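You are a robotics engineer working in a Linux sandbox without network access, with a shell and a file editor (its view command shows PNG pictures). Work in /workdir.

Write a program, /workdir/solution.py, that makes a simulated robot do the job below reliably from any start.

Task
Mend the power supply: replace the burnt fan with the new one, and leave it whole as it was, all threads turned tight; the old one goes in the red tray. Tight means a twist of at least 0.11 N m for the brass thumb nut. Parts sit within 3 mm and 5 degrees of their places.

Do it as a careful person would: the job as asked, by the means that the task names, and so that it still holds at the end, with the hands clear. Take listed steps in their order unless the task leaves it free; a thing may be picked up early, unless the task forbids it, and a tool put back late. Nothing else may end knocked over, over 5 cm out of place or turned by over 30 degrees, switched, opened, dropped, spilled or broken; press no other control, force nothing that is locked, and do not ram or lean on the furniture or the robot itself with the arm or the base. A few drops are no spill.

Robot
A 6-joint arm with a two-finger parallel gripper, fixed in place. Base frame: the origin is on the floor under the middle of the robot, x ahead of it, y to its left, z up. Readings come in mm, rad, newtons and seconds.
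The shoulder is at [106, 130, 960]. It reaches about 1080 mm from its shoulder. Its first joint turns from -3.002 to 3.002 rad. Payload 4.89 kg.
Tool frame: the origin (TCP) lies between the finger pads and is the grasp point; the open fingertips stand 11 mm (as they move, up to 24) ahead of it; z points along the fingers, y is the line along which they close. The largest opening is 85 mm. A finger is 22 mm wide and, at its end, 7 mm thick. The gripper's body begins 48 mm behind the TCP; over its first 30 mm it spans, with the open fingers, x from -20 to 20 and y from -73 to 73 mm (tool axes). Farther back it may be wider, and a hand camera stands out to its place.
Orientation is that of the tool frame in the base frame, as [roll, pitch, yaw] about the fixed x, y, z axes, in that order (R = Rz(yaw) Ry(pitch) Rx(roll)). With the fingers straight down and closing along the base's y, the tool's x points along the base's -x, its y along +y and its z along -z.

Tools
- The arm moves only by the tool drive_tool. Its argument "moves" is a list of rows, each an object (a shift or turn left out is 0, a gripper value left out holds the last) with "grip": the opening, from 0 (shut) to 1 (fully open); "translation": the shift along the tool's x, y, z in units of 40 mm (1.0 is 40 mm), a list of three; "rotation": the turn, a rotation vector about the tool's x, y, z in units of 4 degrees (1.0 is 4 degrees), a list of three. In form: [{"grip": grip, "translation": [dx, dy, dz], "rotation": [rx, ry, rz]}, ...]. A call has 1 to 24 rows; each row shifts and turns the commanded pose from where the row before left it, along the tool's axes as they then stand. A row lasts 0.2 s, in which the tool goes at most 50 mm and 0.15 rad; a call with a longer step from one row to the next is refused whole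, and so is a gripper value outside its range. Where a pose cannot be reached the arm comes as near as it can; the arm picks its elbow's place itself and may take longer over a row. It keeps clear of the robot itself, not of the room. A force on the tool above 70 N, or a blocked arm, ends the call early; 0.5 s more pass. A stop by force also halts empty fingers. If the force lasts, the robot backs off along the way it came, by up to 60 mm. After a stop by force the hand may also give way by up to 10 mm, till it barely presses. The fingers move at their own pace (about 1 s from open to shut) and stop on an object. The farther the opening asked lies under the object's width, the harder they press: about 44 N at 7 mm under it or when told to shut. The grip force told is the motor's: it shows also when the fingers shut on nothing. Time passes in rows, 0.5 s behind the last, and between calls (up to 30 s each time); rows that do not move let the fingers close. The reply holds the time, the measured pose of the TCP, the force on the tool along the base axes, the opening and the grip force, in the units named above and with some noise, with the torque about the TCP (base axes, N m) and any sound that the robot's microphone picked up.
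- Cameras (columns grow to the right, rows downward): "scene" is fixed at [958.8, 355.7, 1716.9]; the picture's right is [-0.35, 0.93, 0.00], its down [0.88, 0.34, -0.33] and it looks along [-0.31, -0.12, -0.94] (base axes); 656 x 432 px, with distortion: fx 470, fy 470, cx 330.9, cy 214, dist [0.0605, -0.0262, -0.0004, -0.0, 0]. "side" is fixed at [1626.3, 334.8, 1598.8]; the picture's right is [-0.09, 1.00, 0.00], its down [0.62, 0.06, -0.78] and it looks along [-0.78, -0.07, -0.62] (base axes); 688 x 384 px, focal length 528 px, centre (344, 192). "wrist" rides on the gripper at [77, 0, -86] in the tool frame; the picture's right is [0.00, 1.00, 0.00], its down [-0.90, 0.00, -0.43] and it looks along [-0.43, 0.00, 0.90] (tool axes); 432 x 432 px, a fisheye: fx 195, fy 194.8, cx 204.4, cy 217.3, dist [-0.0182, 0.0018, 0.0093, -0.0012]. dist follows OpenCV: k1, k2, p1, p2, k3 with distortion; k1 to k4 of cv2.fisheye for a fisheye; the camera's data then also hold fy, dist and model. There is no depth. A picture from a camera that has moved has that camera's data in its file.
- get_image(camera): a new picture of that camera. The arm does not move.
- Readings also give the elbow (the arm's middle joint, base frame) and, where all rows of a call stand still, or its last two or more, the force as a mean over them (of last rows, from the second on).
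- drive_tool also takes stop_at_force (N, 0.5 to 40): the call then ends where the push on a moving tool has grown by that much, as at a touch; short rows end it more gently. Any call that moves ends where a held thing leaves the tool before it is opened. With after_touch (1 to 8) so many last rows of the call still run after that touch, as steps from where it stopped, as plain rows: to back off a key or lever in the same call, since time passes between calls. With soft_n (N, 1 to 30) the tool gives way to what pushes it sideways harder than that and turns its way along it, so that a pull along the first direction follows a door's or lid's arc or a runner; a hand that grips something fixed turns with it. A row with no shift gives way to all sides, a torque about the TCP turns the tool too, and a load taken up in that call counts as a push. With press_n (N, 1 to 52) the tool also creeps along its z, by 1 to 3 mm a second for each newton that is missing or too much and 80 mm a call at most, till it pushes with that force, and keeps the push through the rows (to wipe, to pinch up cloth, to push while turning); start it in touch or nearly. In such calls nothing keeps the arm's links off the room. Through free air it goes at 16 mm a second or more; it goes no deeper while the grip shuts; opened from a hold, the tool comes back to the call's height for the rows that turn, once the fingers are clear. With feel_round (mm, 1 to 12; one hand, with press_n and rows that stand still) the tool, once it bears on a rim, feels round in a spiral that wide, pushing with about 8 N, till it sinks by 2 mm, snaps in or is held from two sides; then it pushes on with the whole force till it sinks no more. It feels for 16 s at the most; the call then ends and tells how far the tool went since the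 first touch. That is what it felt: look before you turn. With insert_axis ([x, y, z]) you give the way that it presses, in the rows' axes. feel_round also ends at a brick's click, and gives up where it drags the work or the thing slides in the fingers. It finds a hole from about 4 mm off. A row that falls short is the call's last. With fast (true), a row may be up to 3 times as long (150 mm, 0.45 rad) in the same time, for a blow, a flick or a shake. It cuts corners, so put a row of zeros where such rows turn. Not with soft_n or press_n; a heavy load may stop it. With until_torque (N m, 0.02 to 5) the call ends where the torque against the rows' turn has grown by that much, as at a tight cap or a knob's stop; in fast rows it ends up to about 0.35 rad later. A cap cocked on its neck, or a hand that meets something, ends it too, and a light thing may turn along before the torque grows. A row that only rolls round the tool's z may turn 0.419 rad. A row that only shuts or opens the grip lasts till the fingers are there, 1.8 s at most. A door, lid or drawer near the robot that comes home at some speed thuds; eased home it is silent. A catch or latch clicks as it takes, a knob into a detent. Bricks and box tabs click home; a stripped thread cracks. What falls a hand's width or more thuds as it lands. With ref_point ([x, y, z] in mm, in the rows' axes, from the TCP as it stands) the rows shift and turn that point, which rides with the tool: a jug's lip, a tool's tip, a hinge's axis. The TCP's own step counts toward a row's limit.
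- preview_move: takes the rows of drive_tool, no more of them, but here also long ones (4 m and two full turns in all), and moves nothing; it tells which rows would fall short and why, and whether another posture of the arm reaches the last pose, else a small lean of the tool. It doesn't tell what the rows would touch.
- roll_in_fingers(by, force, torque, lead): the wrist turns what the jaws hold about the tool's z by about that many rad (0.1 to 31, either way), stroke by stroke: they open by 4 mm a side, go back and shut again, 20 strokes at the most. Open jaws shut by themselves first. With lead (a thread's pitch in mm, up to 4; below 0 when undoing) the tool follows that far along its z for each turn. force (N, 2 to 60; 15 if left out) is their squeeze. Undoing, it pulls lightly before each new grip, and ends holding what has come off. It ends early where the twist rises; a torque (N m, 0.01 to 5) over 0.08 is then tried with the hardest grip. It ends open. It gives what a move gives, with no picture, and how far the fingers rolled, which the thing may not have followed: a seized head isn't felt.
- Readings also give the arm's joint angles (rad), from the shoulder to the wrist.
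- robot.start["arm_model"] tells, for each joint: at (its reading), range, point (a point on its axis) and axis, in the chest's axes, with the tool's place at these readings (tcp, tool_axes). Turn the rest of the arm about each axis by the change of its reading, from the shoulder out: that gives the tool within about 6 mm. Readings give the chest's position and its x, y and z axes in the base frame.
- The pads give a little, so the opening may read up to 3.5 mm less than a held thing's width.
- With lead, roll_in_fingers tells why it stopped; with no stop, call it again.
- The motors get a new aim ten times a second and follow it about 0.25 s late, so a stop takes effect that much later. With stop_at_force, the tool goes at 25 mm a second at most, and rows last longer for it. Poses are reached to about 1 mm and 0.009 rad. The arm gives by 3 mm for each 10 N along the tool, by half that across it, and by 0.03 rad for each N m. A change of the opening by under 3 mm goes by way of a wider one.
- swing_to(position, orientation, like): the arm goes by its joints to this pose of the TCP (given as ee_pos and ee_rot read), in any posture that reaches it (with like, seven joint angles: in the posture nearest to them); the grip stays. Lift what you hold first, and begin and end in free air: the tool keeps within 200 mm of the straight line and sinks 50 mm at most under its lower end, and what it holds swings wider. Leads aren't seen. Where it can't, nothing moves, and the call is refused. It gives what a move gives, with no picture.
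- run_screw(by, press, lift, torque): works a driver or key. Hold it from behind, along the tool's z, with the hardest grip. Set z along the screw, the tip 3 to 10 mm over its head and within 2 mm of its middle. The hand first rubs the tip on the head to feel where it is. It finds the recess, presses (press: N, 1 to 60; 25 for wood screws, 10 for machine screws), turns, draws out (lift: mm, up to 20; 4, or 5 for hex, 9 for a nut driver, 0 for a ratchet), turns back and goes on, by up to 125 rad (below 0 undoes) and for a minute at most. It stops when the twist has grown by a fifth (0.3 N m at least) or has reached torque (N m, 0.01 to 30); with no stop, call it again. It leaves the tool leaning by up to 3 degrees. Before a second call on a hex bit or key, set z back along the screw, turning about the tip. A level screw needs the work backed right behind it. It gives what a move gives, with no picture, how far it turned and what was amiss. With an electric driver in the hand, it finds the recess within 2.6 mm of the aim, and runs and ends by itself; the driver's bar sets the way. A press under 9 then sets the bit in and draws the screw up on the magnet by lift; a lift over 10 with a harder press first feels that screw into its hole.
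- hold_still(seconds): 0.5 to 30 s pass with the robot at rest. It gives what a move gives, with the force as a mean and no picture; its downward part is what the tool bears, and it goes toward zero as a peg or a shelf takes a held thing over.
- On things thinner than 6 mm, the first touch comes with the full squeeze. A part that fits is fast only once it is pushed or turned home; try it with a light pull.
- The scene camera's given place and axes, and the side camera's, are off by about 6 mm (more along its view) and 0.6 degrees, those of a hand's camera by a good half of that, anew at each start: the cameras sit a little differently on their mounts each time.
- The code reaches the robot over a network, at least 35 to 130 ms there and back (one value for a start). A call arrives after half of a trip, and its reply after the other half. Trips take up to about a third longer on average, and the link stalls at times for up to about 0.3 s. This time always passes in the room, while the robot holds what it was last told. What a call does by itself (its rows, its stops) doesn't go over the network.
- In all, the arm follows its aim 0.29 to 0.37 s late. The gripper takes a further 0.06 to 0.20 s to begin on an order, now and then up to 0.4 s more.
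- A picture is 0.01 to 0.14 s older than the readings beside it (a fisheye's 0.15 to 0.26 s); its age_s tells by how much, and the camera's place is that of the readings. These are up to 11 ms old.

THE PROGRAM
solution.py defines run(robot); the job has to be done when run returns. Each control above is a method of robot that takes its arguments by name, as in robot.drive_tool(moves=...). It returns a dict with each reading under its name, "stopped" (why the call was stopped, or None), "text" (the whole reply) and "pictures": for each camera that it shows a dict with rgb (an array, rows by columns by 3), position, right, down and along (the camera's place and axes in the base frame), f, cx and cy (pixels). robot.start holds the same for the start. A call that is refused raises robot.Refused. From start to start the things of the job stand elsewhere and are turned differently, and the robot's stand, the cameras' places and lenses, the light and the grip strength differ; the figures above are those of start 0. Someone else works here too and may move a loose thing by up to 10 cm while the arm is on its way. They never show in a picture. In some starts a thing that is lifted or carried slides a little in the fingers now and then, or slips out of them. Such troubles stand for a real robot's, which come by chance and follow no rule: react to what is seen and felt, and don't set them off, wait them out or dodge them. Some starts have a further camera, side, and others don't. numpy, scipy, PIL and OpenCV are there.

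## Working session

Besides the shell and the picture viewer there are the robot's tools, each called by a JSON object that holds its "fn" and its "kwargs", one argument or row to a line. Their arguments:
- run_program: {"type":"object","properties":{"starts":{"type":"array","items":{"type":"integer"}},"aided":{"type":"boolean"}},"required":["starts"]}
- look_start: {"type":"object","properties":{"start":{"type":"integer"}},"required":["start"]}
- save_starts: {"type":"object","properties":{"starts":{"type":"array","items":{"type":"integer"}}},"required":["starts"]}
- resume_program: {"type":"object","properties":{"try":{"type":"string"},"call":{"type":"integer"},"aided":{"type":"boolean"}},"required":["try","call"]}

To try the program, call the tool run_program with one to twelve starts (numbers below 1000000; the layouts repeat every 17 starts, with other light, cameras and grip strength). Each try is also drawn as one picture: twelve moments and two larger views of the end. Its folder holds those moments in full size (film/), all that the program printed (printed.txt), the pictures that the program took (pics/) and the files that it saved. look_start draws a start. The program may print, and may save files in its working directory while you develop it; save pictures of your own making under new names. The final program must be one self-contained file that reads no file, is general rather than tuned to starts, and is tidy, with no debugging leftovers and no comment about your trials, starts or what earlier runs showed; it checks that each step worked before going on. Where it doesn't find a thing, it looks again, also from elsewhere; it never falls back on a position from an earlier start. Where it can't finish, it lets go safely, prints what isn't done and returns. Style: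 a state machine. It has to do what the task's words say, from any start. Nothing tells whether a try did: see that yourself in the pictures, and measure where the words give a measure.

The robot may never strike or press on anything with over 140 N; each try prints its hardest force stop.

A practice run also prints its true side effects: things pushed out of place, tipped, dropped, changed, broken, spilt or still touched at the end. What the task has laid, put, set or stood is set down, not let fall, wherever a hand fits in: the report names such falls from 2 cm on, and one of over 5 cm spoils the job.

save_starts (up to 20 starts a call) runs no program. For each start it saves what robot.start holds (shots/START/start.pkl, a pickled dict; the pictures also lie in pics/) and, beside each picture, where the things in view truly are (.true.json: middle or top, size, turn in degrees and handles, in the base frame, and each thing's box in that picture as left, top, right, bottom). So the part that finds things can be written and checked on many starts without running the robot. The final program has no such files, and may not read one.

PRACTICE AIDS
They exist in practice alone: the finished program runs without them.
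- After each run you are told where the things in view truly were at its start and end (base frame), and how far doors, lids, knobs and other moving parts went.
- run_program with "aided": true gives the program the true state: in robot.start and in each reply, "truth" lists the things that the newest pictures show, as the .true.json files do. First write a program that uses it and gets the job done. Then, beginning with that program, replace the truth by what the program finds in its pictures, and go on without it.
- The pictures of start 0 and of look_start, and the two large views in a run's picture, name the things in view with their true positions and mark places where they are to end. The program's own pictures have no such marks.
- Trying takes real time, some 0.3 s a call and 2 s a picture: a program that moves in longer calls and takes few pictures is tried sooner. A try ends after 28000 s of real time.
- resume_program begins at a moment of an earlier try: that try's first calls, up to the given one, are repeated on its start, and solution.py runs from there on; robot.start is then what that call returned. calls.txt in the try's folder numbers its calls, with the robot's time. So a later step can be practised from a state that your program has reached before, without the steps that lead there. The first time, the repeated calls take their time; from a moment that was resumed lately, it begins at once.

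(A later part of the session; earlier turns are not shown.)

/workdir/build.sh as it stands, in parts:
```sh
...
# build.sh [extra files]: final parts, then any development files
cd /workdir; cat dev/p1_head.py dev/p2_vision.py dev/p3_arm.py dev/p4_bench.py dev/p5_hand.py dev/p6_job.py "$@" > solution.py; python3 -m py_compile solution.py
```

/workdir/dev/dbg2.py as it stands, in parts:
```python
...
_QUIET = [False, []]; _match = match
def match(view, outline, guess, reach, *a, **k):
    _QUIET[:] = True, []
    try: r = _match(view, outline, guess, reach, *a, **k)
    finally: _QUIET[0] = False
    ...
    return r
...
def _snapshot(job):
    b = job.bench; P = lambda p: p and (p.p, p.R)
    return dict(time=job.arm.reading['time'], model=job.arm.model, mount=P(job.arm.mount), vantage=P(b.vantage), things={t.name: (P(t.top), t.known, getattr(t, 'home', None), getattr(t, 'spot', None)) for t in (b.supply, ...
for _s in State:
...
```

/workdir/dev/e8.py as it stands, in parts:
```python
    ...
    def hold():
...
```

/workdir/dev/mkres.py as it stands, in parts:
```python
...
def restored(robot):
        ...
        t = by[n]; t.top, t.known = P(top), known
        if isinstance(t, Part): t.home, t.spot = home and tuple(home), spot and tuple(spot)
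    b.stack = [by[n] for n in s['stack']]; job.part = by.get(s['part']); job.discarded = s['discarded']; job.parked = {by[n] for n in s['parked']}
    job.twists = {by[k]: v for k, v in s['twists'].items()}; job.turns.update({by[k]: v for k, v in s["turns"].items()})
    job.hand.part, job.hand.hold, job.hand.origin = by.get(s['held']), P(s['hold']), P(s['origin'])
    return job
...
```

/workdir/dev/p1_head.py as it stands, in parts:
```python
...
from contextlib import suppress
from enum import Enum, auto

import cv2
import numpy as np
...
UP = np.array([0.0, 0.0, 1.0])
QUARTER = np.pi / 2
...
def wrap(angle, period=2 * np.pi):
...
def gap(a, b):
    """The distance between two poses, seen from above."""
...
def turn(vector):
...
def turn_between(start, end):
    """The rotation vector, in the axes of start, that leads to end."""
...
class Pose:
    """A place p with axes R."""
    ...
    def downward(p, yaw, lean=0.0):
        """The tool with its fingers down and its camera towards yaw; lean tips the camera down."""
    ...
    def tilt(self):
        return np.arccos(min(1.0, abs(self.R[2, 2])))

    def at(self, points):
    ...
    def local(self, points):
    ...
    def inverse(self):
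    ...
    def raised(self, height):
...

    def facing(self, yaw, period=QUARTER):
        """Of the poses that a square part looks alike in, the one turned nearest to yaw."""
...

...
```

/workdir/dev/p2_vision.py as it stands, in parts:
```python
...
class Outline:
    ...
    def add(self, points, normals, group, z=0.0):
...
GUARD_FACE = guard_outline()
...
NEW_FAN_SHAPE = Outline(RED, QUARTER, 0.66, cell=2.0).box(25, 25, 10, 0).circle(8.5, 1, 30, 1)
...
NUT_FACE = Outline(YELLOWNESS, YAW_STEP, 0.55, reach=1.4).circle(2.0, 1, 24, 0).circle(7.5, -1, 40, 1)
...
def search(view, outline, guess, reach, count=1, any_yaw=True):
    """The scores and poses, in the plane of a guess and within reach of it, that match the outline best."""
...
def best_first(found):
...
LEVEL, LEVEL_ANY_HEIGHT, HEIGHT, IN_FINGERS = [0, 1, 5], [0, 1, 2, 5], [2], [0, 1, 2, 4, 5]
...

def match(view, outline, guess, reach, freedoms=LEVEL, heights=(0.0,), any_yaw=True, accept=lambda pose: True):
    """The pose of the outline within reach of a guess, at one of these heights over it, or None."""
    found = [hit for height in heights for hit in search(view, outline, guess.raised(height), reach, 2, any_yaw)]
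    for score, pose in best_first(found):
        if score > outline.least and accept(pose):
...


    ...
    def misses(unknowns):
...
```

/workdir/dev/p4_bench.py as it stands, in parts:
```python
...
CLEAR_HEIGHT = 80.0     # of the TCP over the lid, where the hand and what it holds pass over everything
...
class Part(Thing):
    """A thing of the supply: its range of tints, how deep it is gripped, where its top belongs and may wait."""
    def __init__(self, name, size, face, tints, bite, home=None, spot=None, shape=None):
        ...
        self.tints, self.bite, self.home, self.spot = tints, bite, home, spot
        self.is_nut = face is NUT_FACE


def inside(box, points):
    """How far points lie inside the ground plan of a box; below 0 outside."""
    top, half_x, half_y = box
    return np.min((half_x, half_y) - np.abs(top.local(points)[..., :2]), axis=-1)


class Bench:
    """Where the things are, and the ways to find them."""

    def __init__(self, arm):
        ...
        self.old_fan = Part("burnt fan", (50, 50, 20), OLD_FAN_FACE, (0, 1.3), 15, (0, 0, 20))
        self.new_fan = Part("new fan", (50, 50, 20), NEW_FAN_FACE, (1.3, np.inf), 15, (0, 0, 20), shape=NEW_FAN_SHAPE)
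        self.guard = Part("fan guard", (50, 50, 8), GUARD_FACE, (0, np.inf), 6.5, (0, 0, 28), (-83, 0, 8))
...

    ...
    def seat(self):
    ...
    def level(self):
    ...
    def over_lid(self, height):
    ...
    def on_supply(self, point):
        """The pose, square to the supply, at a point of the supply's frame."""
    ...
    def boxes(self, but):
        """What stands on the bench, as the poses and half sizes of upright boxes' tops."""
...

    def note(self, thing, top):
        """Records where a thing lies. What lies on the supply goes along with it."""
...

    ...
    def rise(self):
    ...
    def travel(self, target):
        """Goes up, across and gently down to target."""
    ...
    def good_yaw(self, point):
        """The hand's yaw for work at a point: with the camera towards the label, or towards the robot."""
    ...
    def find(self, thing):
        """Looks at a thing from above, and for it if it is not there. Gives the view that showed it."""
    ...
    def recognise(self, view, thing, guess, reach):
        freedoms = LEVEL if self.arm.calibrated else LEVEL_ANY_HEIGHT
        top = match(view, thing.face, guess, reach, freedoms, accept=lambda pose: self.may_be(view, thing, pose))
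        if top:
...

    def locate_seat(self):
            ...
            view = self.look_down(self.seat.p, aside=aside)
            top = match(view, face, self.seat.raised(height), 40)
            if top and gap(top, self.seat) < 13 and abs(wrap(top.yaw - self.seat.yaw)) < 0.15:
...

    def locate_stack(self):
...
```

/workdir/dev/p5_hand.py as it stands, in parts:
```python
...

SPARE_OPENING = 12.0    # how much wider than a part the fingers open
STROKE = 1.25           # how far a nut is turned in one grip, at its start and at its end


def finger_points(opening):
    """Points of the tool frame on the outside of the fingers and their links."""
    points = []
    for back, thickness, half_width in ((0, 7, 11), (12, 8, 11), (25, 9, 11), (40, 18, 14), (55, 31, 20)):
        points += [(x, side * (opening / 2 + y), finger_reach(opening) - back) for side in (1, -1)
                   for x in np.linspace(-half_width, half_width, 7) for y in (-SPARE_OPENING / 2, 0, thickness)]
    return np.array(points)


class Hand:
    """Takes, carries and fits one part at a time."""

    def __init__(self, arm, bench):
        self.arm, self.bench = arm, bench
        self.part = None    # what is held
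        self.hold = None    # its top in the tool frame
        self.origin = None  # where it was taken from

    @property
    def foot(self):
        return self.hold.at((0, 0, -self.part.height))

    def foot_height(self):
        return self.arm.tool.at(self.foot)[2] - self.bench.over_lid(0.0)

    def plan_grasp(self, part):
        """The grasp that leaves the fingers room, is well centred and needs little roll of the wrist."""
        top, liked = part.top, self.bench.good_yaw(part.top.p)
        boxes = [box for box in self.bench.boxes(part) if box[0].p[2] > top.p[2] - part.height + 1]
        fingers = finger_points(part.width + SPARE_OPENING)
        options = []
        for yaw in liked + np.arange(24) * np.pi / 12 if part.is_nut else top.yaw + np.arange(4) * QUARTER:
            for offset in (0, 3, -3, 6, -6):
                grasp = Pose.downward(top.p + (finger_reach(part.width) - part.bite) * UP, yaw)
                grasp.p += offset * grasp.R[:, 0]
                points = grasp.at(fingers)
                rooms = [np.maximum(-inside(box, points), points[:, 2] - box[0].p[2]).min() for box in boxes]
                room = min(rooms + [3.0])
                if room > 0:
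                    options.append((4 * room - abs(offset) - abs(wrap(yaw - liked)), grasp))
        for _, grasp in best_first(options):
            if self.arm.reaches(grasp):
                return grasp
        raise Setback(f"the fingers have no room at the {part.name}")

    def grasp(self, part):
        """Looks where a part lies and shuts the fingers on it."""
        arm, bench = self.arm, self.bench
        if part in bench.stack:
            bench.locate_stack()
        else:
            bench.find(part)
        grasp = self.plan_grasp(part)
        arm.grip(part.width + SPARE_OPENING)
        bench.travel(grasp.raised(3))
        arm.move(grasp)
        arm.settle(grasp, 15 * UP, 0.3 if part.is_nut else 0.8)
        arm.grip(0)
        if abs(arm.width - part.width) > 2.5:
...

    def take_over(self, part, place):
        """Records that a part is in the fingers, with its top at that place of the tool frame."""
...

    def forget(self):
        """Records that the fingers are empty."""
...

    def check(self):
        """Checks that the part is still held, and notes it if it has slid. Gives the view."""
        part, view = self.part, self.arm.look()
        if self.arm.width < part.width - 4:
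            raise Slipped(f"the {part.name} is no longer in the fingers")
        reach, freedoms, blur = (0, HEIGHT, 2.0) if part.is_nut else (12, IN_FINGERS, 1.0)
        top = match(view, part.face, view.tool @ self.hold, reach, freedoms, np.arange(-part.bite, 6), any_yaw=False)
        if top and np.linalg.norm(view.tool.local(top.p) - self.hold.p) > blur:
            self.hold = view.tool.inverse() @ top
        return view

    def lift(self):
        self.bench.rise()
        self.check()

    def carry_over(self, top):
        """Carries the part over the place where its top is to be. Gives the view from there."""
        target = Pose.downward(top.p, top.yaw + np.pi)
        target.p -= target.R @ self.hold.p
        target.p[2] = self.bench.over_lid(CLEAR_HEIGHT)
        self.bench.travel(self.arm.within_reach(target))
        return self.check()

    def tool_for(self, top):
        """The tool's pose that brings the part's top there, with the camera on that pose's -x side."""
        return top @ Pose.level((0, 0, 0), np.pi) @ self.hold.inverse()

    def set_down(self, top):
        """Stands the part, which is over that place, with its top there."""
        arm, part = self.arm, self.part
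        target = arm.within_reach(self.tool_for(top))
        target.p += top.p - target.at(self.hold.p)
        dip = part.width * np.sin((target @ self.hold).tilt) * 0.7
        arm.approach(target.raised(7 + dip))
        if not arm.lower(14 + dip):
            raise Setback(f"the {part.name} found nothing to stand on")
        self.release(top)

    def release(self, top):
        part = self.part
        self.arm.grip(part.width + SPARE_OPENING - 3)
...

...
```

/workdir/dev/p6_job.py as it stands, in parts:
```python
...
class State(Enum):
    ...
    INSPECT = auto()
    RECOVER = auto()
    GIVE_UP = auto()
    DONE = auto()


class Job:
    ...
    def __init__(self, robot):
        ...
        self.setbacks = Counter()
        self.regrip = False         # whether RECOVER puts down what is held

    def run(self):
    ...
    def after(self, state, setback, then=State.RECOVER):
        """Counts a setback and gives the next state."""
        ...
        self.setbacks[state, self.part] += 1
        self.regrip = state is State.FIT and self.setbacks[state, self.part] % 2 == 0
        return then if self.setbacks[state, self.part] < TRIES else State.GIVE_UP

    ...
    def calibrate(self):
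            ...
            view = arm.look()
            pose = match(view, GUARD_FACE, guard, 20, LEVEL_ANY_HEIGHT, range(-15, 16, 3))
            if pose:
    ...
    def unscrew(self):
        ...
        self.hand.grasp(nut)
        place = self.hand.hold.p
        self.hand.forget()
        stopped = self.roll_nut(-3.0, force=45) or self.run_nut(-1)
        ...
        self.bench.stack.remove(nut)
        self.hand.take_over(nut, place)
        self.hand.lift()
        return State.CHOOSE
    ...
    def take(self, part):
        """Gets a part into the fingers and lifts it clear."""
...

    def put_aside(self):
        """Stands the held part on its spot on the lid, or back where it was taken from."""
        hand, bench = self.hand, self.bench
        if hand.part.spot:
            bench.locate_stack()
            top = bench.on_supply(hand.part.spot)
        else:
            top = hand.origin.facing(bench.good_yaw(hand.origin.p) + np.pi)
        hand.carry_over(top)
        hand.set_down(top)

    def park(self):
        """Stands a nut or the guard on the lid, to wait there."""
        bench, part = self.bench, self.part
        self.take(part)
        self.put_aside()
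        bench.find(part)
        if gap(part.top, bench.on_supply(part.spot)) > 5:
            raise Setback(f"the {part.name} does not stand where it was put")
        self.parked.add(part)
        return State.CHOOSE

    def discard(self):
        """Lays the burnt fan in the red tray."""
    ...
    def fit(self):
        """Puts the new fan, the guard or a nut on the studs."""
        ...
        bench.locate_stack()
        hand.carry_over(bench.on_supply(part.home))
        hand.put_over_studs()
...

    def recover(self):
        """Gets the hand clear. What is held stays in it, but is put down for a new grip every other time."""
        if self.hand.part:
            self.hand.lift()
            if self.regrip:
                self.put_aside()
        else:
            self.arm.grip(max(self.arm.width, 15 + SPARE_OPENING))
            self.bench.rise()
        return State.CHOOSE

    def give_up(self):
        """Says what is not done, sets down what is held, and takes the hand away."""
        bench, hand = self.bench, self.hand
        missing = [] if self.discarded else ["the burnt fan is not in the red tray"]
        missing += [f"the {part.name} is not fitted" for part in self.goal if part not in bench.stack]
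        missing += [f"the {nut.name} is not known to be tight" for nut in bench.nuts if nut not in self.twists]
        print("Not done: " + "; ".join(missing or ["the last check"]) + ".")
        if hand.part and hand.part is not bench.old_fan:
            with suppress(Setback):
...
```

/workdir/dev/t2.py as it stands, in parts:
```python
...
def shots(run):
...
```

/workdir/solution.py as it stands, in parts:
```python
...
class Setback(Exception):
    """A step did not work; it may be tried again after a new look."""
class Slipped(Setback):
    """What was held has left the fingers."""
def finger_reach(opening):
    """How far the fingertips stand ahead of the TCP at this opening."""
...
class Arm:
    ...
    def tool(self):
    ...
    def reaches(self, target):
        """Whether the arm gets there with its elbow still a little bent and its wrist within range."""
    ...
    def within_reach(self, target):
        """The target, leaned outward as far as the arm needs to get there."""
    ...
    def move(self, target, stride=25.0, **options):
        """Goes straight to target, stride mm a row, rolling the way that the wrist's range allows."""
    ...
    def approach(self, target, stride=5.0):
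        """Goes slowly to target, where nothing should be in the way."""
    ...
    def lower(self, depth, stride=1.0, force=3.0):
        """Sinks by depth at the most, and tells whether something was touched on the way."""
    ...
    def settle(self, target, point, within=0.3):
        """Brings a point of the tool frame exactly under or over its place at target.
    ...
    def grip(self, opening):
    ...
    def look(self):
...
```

View /workdir/v/a.png

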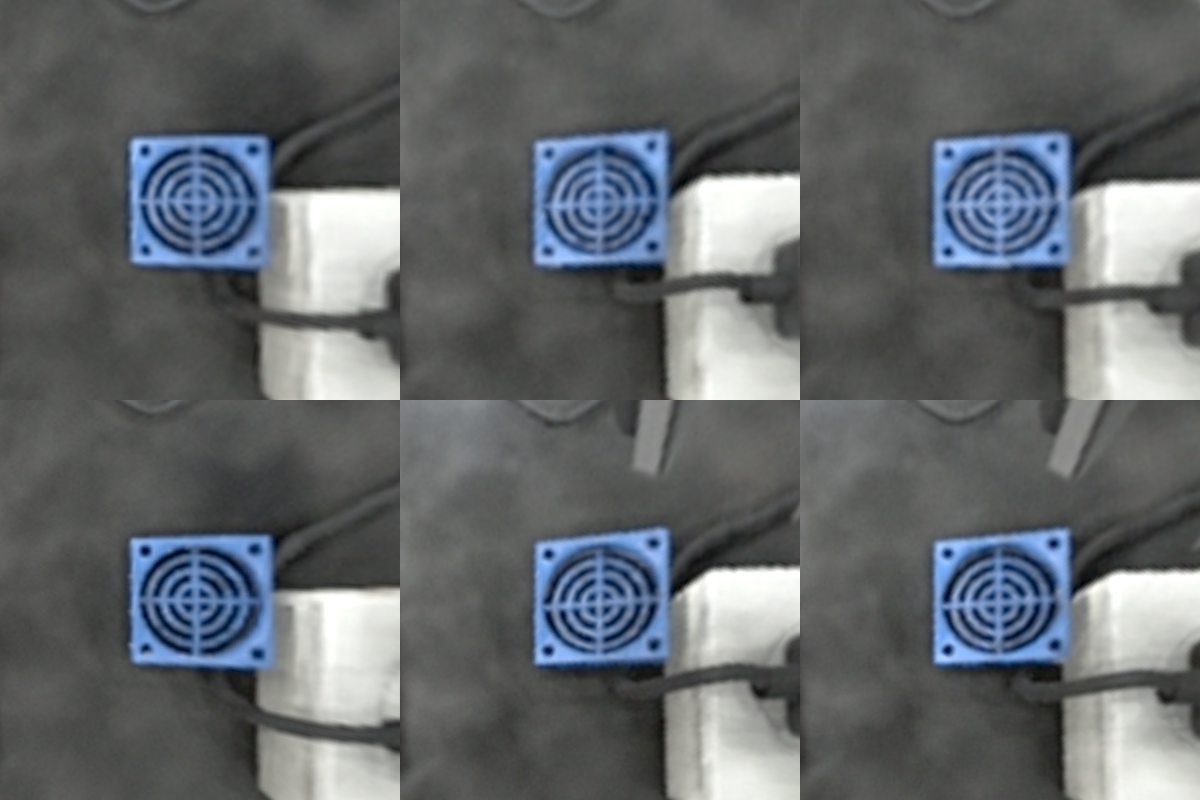

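```bash
cd /workdir; cat > /tmp/a.py <<'EOF'
exec(open('dev/t2.py').read())
import copy
def under(depth):
    o=copy.deepcopy(GUARD_FACE); o.points[o.groups>=2,2]=-depth; o.points[o.groups==8,2]=0; return o
TILTS=[np.zeros(3)]+[t*np.array([np.cos(a),np.sin(a),0]) for t,n in ((0.22,6),(0.45,12)) for a in np.arange(n)*2*np.pi/n]
def any_match(v,o,guess,top=5):
    found=[hit for h in (0,6,12,18) for t in TILTS for hit in search(v,o,Pose(guess.p+h*UP,turn(t)@guess.R),25)]
    res=[]
    for s,p in best_first(found)[:top]:
        q,sh=fit(v,p,o,list(range(6))); q,sh=fit(v,q,o,list(range(6)))
        res.append((sh,s,q))
    return res
S=shots('019_start32')
for v in S[4:]:
    for name,o in (('top',GUARD_FACE),('u4',under(4)),('u6',under(6))):
        t=time.time(); r=any_match(v,o,Pose.level([812,607,758],0.0))
        print(name,'%.1fs'%(time.time()-t),' | '.join(f"{sh:.2f} {s:.2f} {q.p.round(0)} {q.R[:2,2].round(2)}" for sh,s,q in r[:3]))
    print()
EOF
python3 /tmp/a.py
```

```text
top 3.0s 0.64 0.84 [810. 605. 765.] [-0.34 -0.22] | 0.58 0.82 [811. 606. 763.] [-0.46 -0.33] | 0.62 0.82 [810. 605. 764.] [-0.36 -0.28]
u4 2.7s 0.78 0.84 [811. 606. 765.] [-0.22 -0.09] | 0.80 0.82 [811. 606. 765.] [-0.22 -0.09] | 0.79 0.82 [811. 606. 765.] [-0.22 -0.1 ]
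u6 2.7s 0.80 0.84 [811. 606. 764.] [-0.23 -0.14] | 0.82 0.82 [811. 606. 764.] [-0.23 -0.13] | 0.81 0.82 [811. 606. 764.] [-0.23 -0.13]

top 2.8s 0.52 0.76 [813. 605. 765.] [-0.05 -0.28] | 0.53 0.70 [813. 605. 765.] [-0.07 -0.28] | 0.47 0.69 [813. 605. 764.] [ 0.23 -0.59]
u4 2.8s 0.72 0.76 [811. 606. 766.] [-0.23 -0.1 ] | 0.70 0.70 [812. 606. 767.] [-0.24 -0.1 ] | 0.72 0.69 [812. 606. 766.] [-0.23 -0.1 ]
u6 2.7s 0.81 0.76 [811. 606. 765.] [-0.22 -0.14] | 0.82 0.70 [811. 607. 765.] [-0.22 -0.14] | 0.82 0.69 [811. 607. 765.] [-0.22 -0.14]

top 2.8s 0.49 0.77 [812. 605. 766.] [-0.07 -0.27] | 0.52 0.73 [812. 605. 764.] [ 0.11 -0.61] | 0.47 0.73 [812. 605. 766.] [-0.08 -0.27]
u4 2.7s 0.71 0.77 [811. 606. 766.] [-0.23 -0.09] | 0.72 0.73 [811. 606. 766.] [-0.23 -0.09] | 0.72 0.73 [811. 606. 766.] [-0.23 -0.09]
u6 2.7s 0.76 0.77 [811. 606. 765.] [-0.23 -0.14] | 0.75 0.73 [811. 606. 765.] [-0.23 -0.14] | 0.75 0.73 [811. 607. 765.] [-0.23 -0.15]
```

```bash
cd /workdir; mkdir -p dev/old18; cp dev/p?_*.py dev/old18/
python3 - <<'EOF'
def sub(path, old, new):
    s = open(path).read(); assert s.count(old) == 1, (path, old, s.count(old)); open(path, 'w').write(s.replace(old, new))
def cut(path, a, b, new):
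    s = open(path).read(); i, j = s.index(a), s.index(b); assert i < j; open(path, 'w').write(s[:i] + new + s[j:])

p = 'dev/p1_head.py'
sub(p, '''        return np.arccos(min(1.0, abs(self.R[2, 2])))
''', '''        return np.arccos(np.clip(self.R[2, 2], -1, 1))
''')
sub(p, '''    def facing(self''', '''    def pitched(self, angle, depth):
        """Turned about its own y, through the point that lies depth under it."""
        R = self.R @ turn([0.0, angle, 0.0])
        return Pose(self.p + depth * (R[:, 2] - self.R[:, 2]), R)

    def facing(self''')

p = 'dev/p5_hand.py'
cut(p, 'SPARE_OPENING = 12.0', 'class Hand:', '''SPARE_OPENING = 12.0    # how much wider than a part the fingers open
STROKE = 1.25           # how far a nut is turned in one grip, at its start and at its end
MOST_LEAN = 0.83        # of the hand when it takes a part or stands it down

# Angles about the closing line between the hand and a part; 0 is square on its top.
PITCHES = [0.0] + [sign * np.radians(angle) for angle in (9, 18, 27, 36, 45, 135, 150, 165, 180) for sign in (1, -1)]


def hand_points(opening):
    """Points of the tool frame on the outside of the fingers, their links and the camera."""
    points = [(77 + x, y, -86 + z) for x in (-20, 20) for y in (-20, 20) for z in (-20, 20)]
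    for back, thickness, half_width in ((0, 7, 11), (12, 8, 11), (25, 9, 11), (40, 18, 14), (55, 31, 20)):
        points += [(x, side * (opening / 2 + y), finger_reach(opening) - back) for side in (1, -1)
                   for x in np.linspace(-half_width, half_width, 7) for y in (-SPARE_OPENING / 2, 0, thickness)]
    return np.array(points)


def grasp_on(part, side, pitch, offset):
    """The tool's pose on a part with the camera to one of its sides, and the fingers as deep as its bite."""
    over_middle = np.sign(np.cos(pitch)) * (part.height / 2 - part.bite + 11 * abs(np.sin(pitch)))
    tips = Pose.downward((offset, 0, over_middle - part.height / 2), 0.0, pitch)
    return part.top @ Pose.level((0, 0, 0), side) @ tips @ Pose.level((0, 0, -finger_reach(part.width)), 0.0)


''')
cut(p, '    def foot_height(self):', '    def forget(self):', '''    @property
    def pitch(self):
        return np.arctan2(-self.hold.R[0, 2], -self.hold.R[2, 2])

    def foot_height(self):
        return self.arm.tool.at(self.foot)[2] - self.bench.over_lid(0.0)

    def is_askew(self):
        """Whether the part is held so that it cannot be fitted."""
        return abs(self.pitch) > 0.1 or abs(self.hold.p[0]) > (1.2 if self.part.is_nut else 12)

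    def plan_grasp(self, part):
        """The grasp that leaves the hand room, is square and well centred, and needs little roll of the wrist."""
        arm, bench = self.arm, self.bench
        liked, points, options = bench.good_yaw(part.top.p), hand_points(part.width + SPARE_OPENING), []
        sides = np.arange(24) * np.pi / 12 if part.is_nut else np.arange(4) * QUARTER
        for side, pitch, offset in product(sides, PITCHES, (0, 3, -3, 6, -6)):
            grasp = grasp_on(part, side, pitch, offset)
            if np.pi - grasp.tilt < MOST_LEAN:
                room = bench.room(grasp.at(points), part)
                worth = 4 * room - abs(offset) - abs(wrap(grasp.yaw - liked)) - 40 * abs(pitch)
                if room > 0:
                    options.append((worth - 6 * self.misses[side, pitch], grasp, (side, pitch)))
        for _, grasp, way in best_first(options):
            if arm.reaches(grasp) and arm.reaches(grasp.raised(bench.over_lid(CLEAR_HEIGHT) - grasp.p[2])):
                self.misses[way] += 1
                return grasp
        raise Setback(f"the hand cannot get at the {part.name}")

    def grasp(self, part):
        """Looks where a part lies and shuts the fingers on it."""
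        arm, bench = self.arm, self.bench
        if part in bench.stack:
            bench.locate_stack()
        elif not (part.known and part.on_edge):
            bench.find(part)
        part.known = False
        grasp = self.plan_grasp(part)
        arm.grip(part.width + SPARE_OPENING)
        bench.travel(grasp.raised(3))
        arm.move(grasp)
        arm.settle(grasp, 15 * UP, 0.3 if part.is_nut else 0.8)
        arm.grip(0)
        if abs(arm.width - part.width) > 2.5:
            arm.grip(part.width + SPARE_OPENING)
            raise Setback(f"the fingers did not get the {part.name}")
        self.misses.clear()
        x, _, z = part.top.R[:, 2] @ grasp.R
        self.part = part
        self.hold = Pose.downward(arm.tool.local(part.top.p) * (1, 0, 1), 0.0).pitched(np.arctan2(x, -z), 0)

''')
sub(p, '''        self.origin = None  # where it was taken from
''', '''        self.misses = Counter()     # the ways of grasping that were tried in vain
''')
cut(p, '    def check(self):', '    def release(self', '''    def check(self):
        """Checks that the part is still held, and notes it if it has slid. Gives the view."""
        part, view = self.part, self.arm.look()
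        if self.arm.width < part.width - 4:
            raise Slipped(f"the {part.name} is no longer in the fingers")
        reach, freedoms, blur = (0, HEIGHT, 2.0) if part.is_nut else (12, IN_FINGERS, 1.0)
        guesses = [(view.tool @ self.hold).raised(height) for height in np.arange(-part.bite, 6)]
        top = abs(self.pitch) < 0.3 and match(view, part.face, guesses, reach, freedoms, any_yaw=False)
        if top and np.linalg.norm(view.tool.local(top.p) - self.hold.p) > blur:
            self.hold = view.tool.inverse() @ top
        return view

    def lift(self):
        self.bench.rise()
        self.check()

    def tool_for(self, top):
        """The tool's pose that brings the part's top there, with the camera on that pose's -x side."""
        return top @ Pose.level((0, 0, 0), np.pi) @ self.hold.inverse()

    def stance(self, top):
        """The pose that the part can be stood down in, at the place of an upright one with its top there.

        A part that is held from behind is stood on its edge or on its back, to be taken anew.
        """
        part = self.part
        quarters = np.sign(self.pitch) * np.ceil((abs(self.pitch) - MOST_LEAN) / QUARTER)
        return top.pitched(quarters * QUARTER, part.height / 2).raised(quarters % 2 * (part.width - part.height) / 2)

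    def carry_over(self, top):
        """Carries the part over the place where its top is to be. Gives the view from there."""
        target = self.tool_for(top)
        target.p[2] = self.bench.over_lid(CLEAR_HEIGHT)
        self.bench.travel(self.arm.within_reach(target))
        return self.check()

    def set_down(self, top):
        """Stands the part, which is over that place, with its top there."""
        arm, part, square = self.arm, self.part, self.tool_for(top)
        target = arm.within_reach(square)
        target.p += top.p - target.at(self.hold.p)
        dip = 0.7 * part.width * np.linalg.norm(turn_between(square.R, target.R))
        arm.approach(target.raised(7 + dip))
        if not arm.lower(18 + dip):
            raise Setback(f"the {part.name} found nothing to stand on")
        self.release(top)

''')
sub('dev/p1_head.py', 'from enum import Enum, auto\n', 'from enum import Enum, auto\nfrom itertools import product\n')

p = 'dev/p2_vision.py'
sub(p, '''def match(view, outline, guess, reach, freedoms=LEVEL, heights=(0.0,), any_yaw=True, accept=lambda pose: True):
    """The pose of the outline within reach of a guess, at one of these heights over it, or None."""
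    found = [hit for height in heights for hit in search(view, outline, guess.raised(height), reach, 2, any_yaw)]
''', '''def match(view, outline, guesses, reach, freedoms=LEVEL, any_yaw=True, accept=lambda pose: True):
    """The pose of the outline within reach of one of the guesses, or None."""
    found = [hit for guess in guesses for hit in search(view, outline, guess, reach, 2, any_yaw)]
''')
p = 'dev/p4_bench.py'
sub(p, "match(view, thing.face, guess, reach, freedoms,", "match(view, thing.face, [guess], reach, freedoms,")
sub(p, "match(view, face, self.seat.raised(height), 40)", "match(view, face, [self.seat.raised(height)], 40)")
sub(p, '''        self.is_nut = face is NUT_FACE
''', '''        self.is_nut = face is NUT_FACE

    @property
    def on_edge(self):
        return abs(self.top.tilt - QUARTER) < 0.1

    @property
    def lowest(self):
        """The height of its lowest corner."""
        corners = product((-self.width / 2, self.width / 2), (-self.width / 2, self.width / 2), (0, -self.height))
        return self.top.at(list(corners))[:, 2].min()
''')
sub(p, "(1.3, np.inf), 15, (0, 0, 20), shape=NEW_FAN_SHAPE)", "(1.3, np.inf), 15, (0, 0, 20), (-85, 0, 28), NEW_FAN_SHAPE)")
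sub(p, '''    def note(self, thing, top):''', '''    def room(self, points, part):
        """How far points keep from what stands beside a part, up to 3 mm; 0 if they touch what it lies on."""
        rooms = [3.0 * (points[:, 2].min() > self.level + 0.5)]
        for box in self.boxes(part):
            room = np.maximum(-inside(box, points), points[:, 2] - box[0].p[2]).min()
            rooms.append(room if box[0].p[2] > part.lowest + 1 else 3.0 * (room > 0.5))
        return min(rooms)

    def note(self, thing, top):''')
p = 'dev/p6_job.py'
sub(p, "match(view, GUARD_FACE, guard, 20, LEVEL_ANY_HEIGHT, range(-15, 16, 3))", "match(view, GUARD_FACE, [guard.raised(height) for height in range(-15, 16, 3)], 20, LEVEL_ANY_HEIGHT)")
sub(p, '''        place = self.hand.hold.p
''', '')
sub(p, "        self.hand.take_over(nut, place)\n", "        self.hand.part = nut\n")
cut(p, '    def put_aside(self):', '    def discard(self):', '''    def put_aside(self):
        """Stands the held part on its spot on the lid."""
        hand = self.hand
        top = hand.stance(self.bench.on_supply(hand.part.spot))
        hand.carry_over(top)
        hand.set_down(top)

    def park(self):
        """Stands a nut or the guard on the lid, to wait there."""
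        bench, part = self.bench, self.part
        self.take(part)
        if abs(self.hand.pitch) > MOST_LEAN:
            return self.after(State.PARK, f"the {part.name} lay on its back", State.REGRIP)
        self.put_aside()
        bench.find(part)
        if gap(part.top, bench.on_supply(part.spot)) > 5 or part.top.tilt > 0.1:
            raise Setback(f"the {part.name} does not stand where it was put")
        self.parked.add(part)
        return State.CHOOSE

''')
cut(p, '        self.take(part)\n        if part.is_nut and abs', '        hand.carry_over(bench.on_supply(part.home))', '''        bench.locate_stack()
        self.take(part)
        if hand.is_askew():
            return self.after(State.FIT, f"the {part.name} is held askew", State.REGRIP)
''')
cut(p, '    def recover(self):', '    def give_up(self):', '''    def recover(self):
        """Gets the hand clear. What is held stays in it, but a part that would not go on is taken anew at times."""
        if not self.hand.part:
            self.arm.grip(max(self.arm.width, 15 + SPARE_OPENING))
            self.bench.rise()
            return State.CHOOSE
        self.hand.lift()
        if self.hand.part.spot:
            self.bench.locate_stack()
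        return State.REGRIP if self.setbacks[State.FIT, self.part] % 3 == 2 else State.CHOOSE

    def regrip(self):
        """Puts down what is held, so that it is taken anew."""
        self.put_aside()
        return State.CHOOSE

''')
sub(p, "    RECOVER = auto()\n", "    RECOVER = auto()\n    REGRIP = auto()\n")
sub(p, "        self.regrip = False         # whether RECOVER puts down what is held\n", "")
sub(p, "        self.regrip = state is State.FIT and self.setbacks[state, self.part] % 2 == 0\n", "")
sub(p, "if hand.part and hand.part is not bench.old_fan:", "if hand.part and hand.part.spot:")
sub('dev/dbg2.py', ", origin=P(job.hand.origin)", "")
sub('dev/dbg2.py', "def match(view, outline, guess, reach, *a, **k):", "def match(view, outline, guess, reach, *a, **k):")
sub('dev/mkres.py', "job.hand.part, job.hand.hold, job.hand.origin = by.get(s['held']), P(s['hold']), P(s['origin'])", "job.hand.part, job.hand.hold = by.get(s['held']), P(s['hold'])")
sub('dev/mkres.py', "t.home, t.spot = home and tuple(home), spot and tuple(spot)", "t.home, t.spot = home and tuple(home), tuple(spot) if t.is_nut else t.spot")
EOF
grep -E "^STATE" runs/018_start32/log.txt | sed -n 14,22p; grep -n "tilt" dev/p?_*.py
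cat > /tmp/a.py <<'EOF'
import sys
exec(open('/workdir/solution.py').read())
class P: pass
part=Part('g',(50,50,8),GUARD_FACE,(0,9),6.5); part.top=Pose.level((0,0,8),0.0)
for pitch in (0,0.3,np.pi/4,-np.pi/4,3*np.pi/4,-3*np.pi/4,np.pi):
    g=grasp_on(part,0.0,pitch,0); x,_,z=part.top.R[:,2]@g.R
    h=Hand(None,None); h.part=part; h.hold=Pose.downward(g.local(part.top.p)*(1,0,1),0.0).pitched(np.arctan2(x,-z),0)
    st=h.stance(Pose.level((0,0,8),0.0)); t=h.tool_for(st)
    print(round(pitch,2),round(h.pitch,2),np.abs((g@h.hold).R-part.top.R).max().round(6),g.at([(11,0,20.8),(-11,0,20.8)]).round(1).tolist(),'| stance',st.p.round(1),round(st.tilt,2),'tool lean',round(np.pi-t.tilt,2),t.at([(11,0,20.8),(-11,0,20.8),(77,0,-86)]).round(1).tolist())
EOF
./build.sh && python3 /tmp/a.py
```

```text
STATE discard burnt fan 540.2
STATE choose burnt fan 581.0
STATE fit new fan 581.0
STATE choose new fan 659.3
STATE fit fan guard 659.3
STATE recover fan guard 678.2
STATE choose fan guard 679.6
STATE fit fan guard 679.6
STATE recover fan guard 779.5
dev/p1_head.py:60:    def tilt(self):
dev/p4_bench.py:32:        return abs(self.top.tilt - QUARTER) < 0.1
dev/p5_hand.py:60:            if np.pi - grasp.tilt < MOST_LEAN:
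dev/p6_job.py:190:        if gap(part.top, bench.on_supply(part.spot)) > 5 or part.top.tilt > 0.1:
0 -0.0 0.0 [[11.0, 0.0, 1.5], [-11.0, 0.0, 1.5]] | stance [0. 0. 8.] 0.0 tool lean 0.0 [[-11.0, 0.0, 1.5], [11.0, -0.0, 1.5], [-77.0, 0.0, 108.3]]
0.3 0.3 0.0 [[10.5, 0.0, 1.5], [-10.5, 0.0, 8.0]] | stance [0. 0. 8.] 0.0 tool lean 0.3 [[-10.5, 0.0, 1.5], [10.5, -0.0, 8.0], [-105.1, 0.0, 84.0]]
0.79 0.79 0.0 [[7.8, 0.0, 1.5], [-7.8, 0.0, 17.1]] | stance [0. 0. 8.] 0.0 tool lean 0.79 [[-7.8, 0.0, 1.5], [7.8, -0.0, 17.1], [-130.0, 0.0, 30.3]]
-0.79 -0.79 0.0 [[7.8, 0.0, 17.1], [-7.8, 0.0, 1.5]] | stance [0. 0. 8.] 0.0 tool lean 0.79 [[-7.8, 0.0, 17.1], [7.8, -0.0, 1.5], [21.1, -0.0, 139.2]]
2.36 2.36 0.0 [[-7.8, 0.0, -9.1], [7.8, 0.0, 6.5]] | stance [ 4.  0. 25.] 1.57 tool lean 0.79 [[-13.1, -0.0, 17.2], [2.5, 0.0, 32.8], [-135.2, 0.0, 46.1]]
-2.36 -2.36 0.0 [[-7.8, 0.0, 6.5], [7.8, 0.0, -9.1]] | stance [-4.  0. 25.] 1.57 tool lean 0.79 [[-2.5, -0.0, 32.8], [13.1, 0.0, 17.2], [26.3, -0.0, 155.0]]
3.14 3.14 0.0 [[-11.0, 0.0, 6.5], [11.0, 0.0, 6.5]] | stance [0. 0. 0.] 3.14 tool lean 0.0 [[-11.0, -0.0, 1.5], [11.0, 0.0, 1.5], [-77.0, -0.0, 108.3]]
```

```bash
cd /workdir; ls dev dev/old18; wc -l dev/p?_*.py solution.py
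```

```text
dev:
base.py
cam.py
cut.sh
dbg.py
dbg2.py
e1.py
e10.py
e2.py
e3.py
e4.py
e5.py
e6.py
e7.py
e8.py
e9.py
mkres.py
mont.py
mount0.py
nuts.py
old
old14
old18
p1_head.py
p2_vision.py
p3_arm.py
p4_bench.py
p5_hand.py
p6_job.py
rep.sh
res.py
show.sh
t1.py
t10.py
t11.py
t12.py
t13.py
t14.py
t15.py
t16.py
t17.py
t2.py
t20.py
t21.py
t22.py
t23.py
t24.py
t25.py
t3.py
t4.py

dev/old18:
p1_head.py
p2_vision.py
p3_arm.py
p4_bench.py
p5_hand.py
p6_job.py
    90 dev/p1_head.py
   225 dev/p2_vision.py
   190 dev/p3_arm.py
   220 dev/p4_bench.py
   222 dev/p5_hand.py
   306 dev/p6_job.py
  1253 solution.py
  2506 total
```

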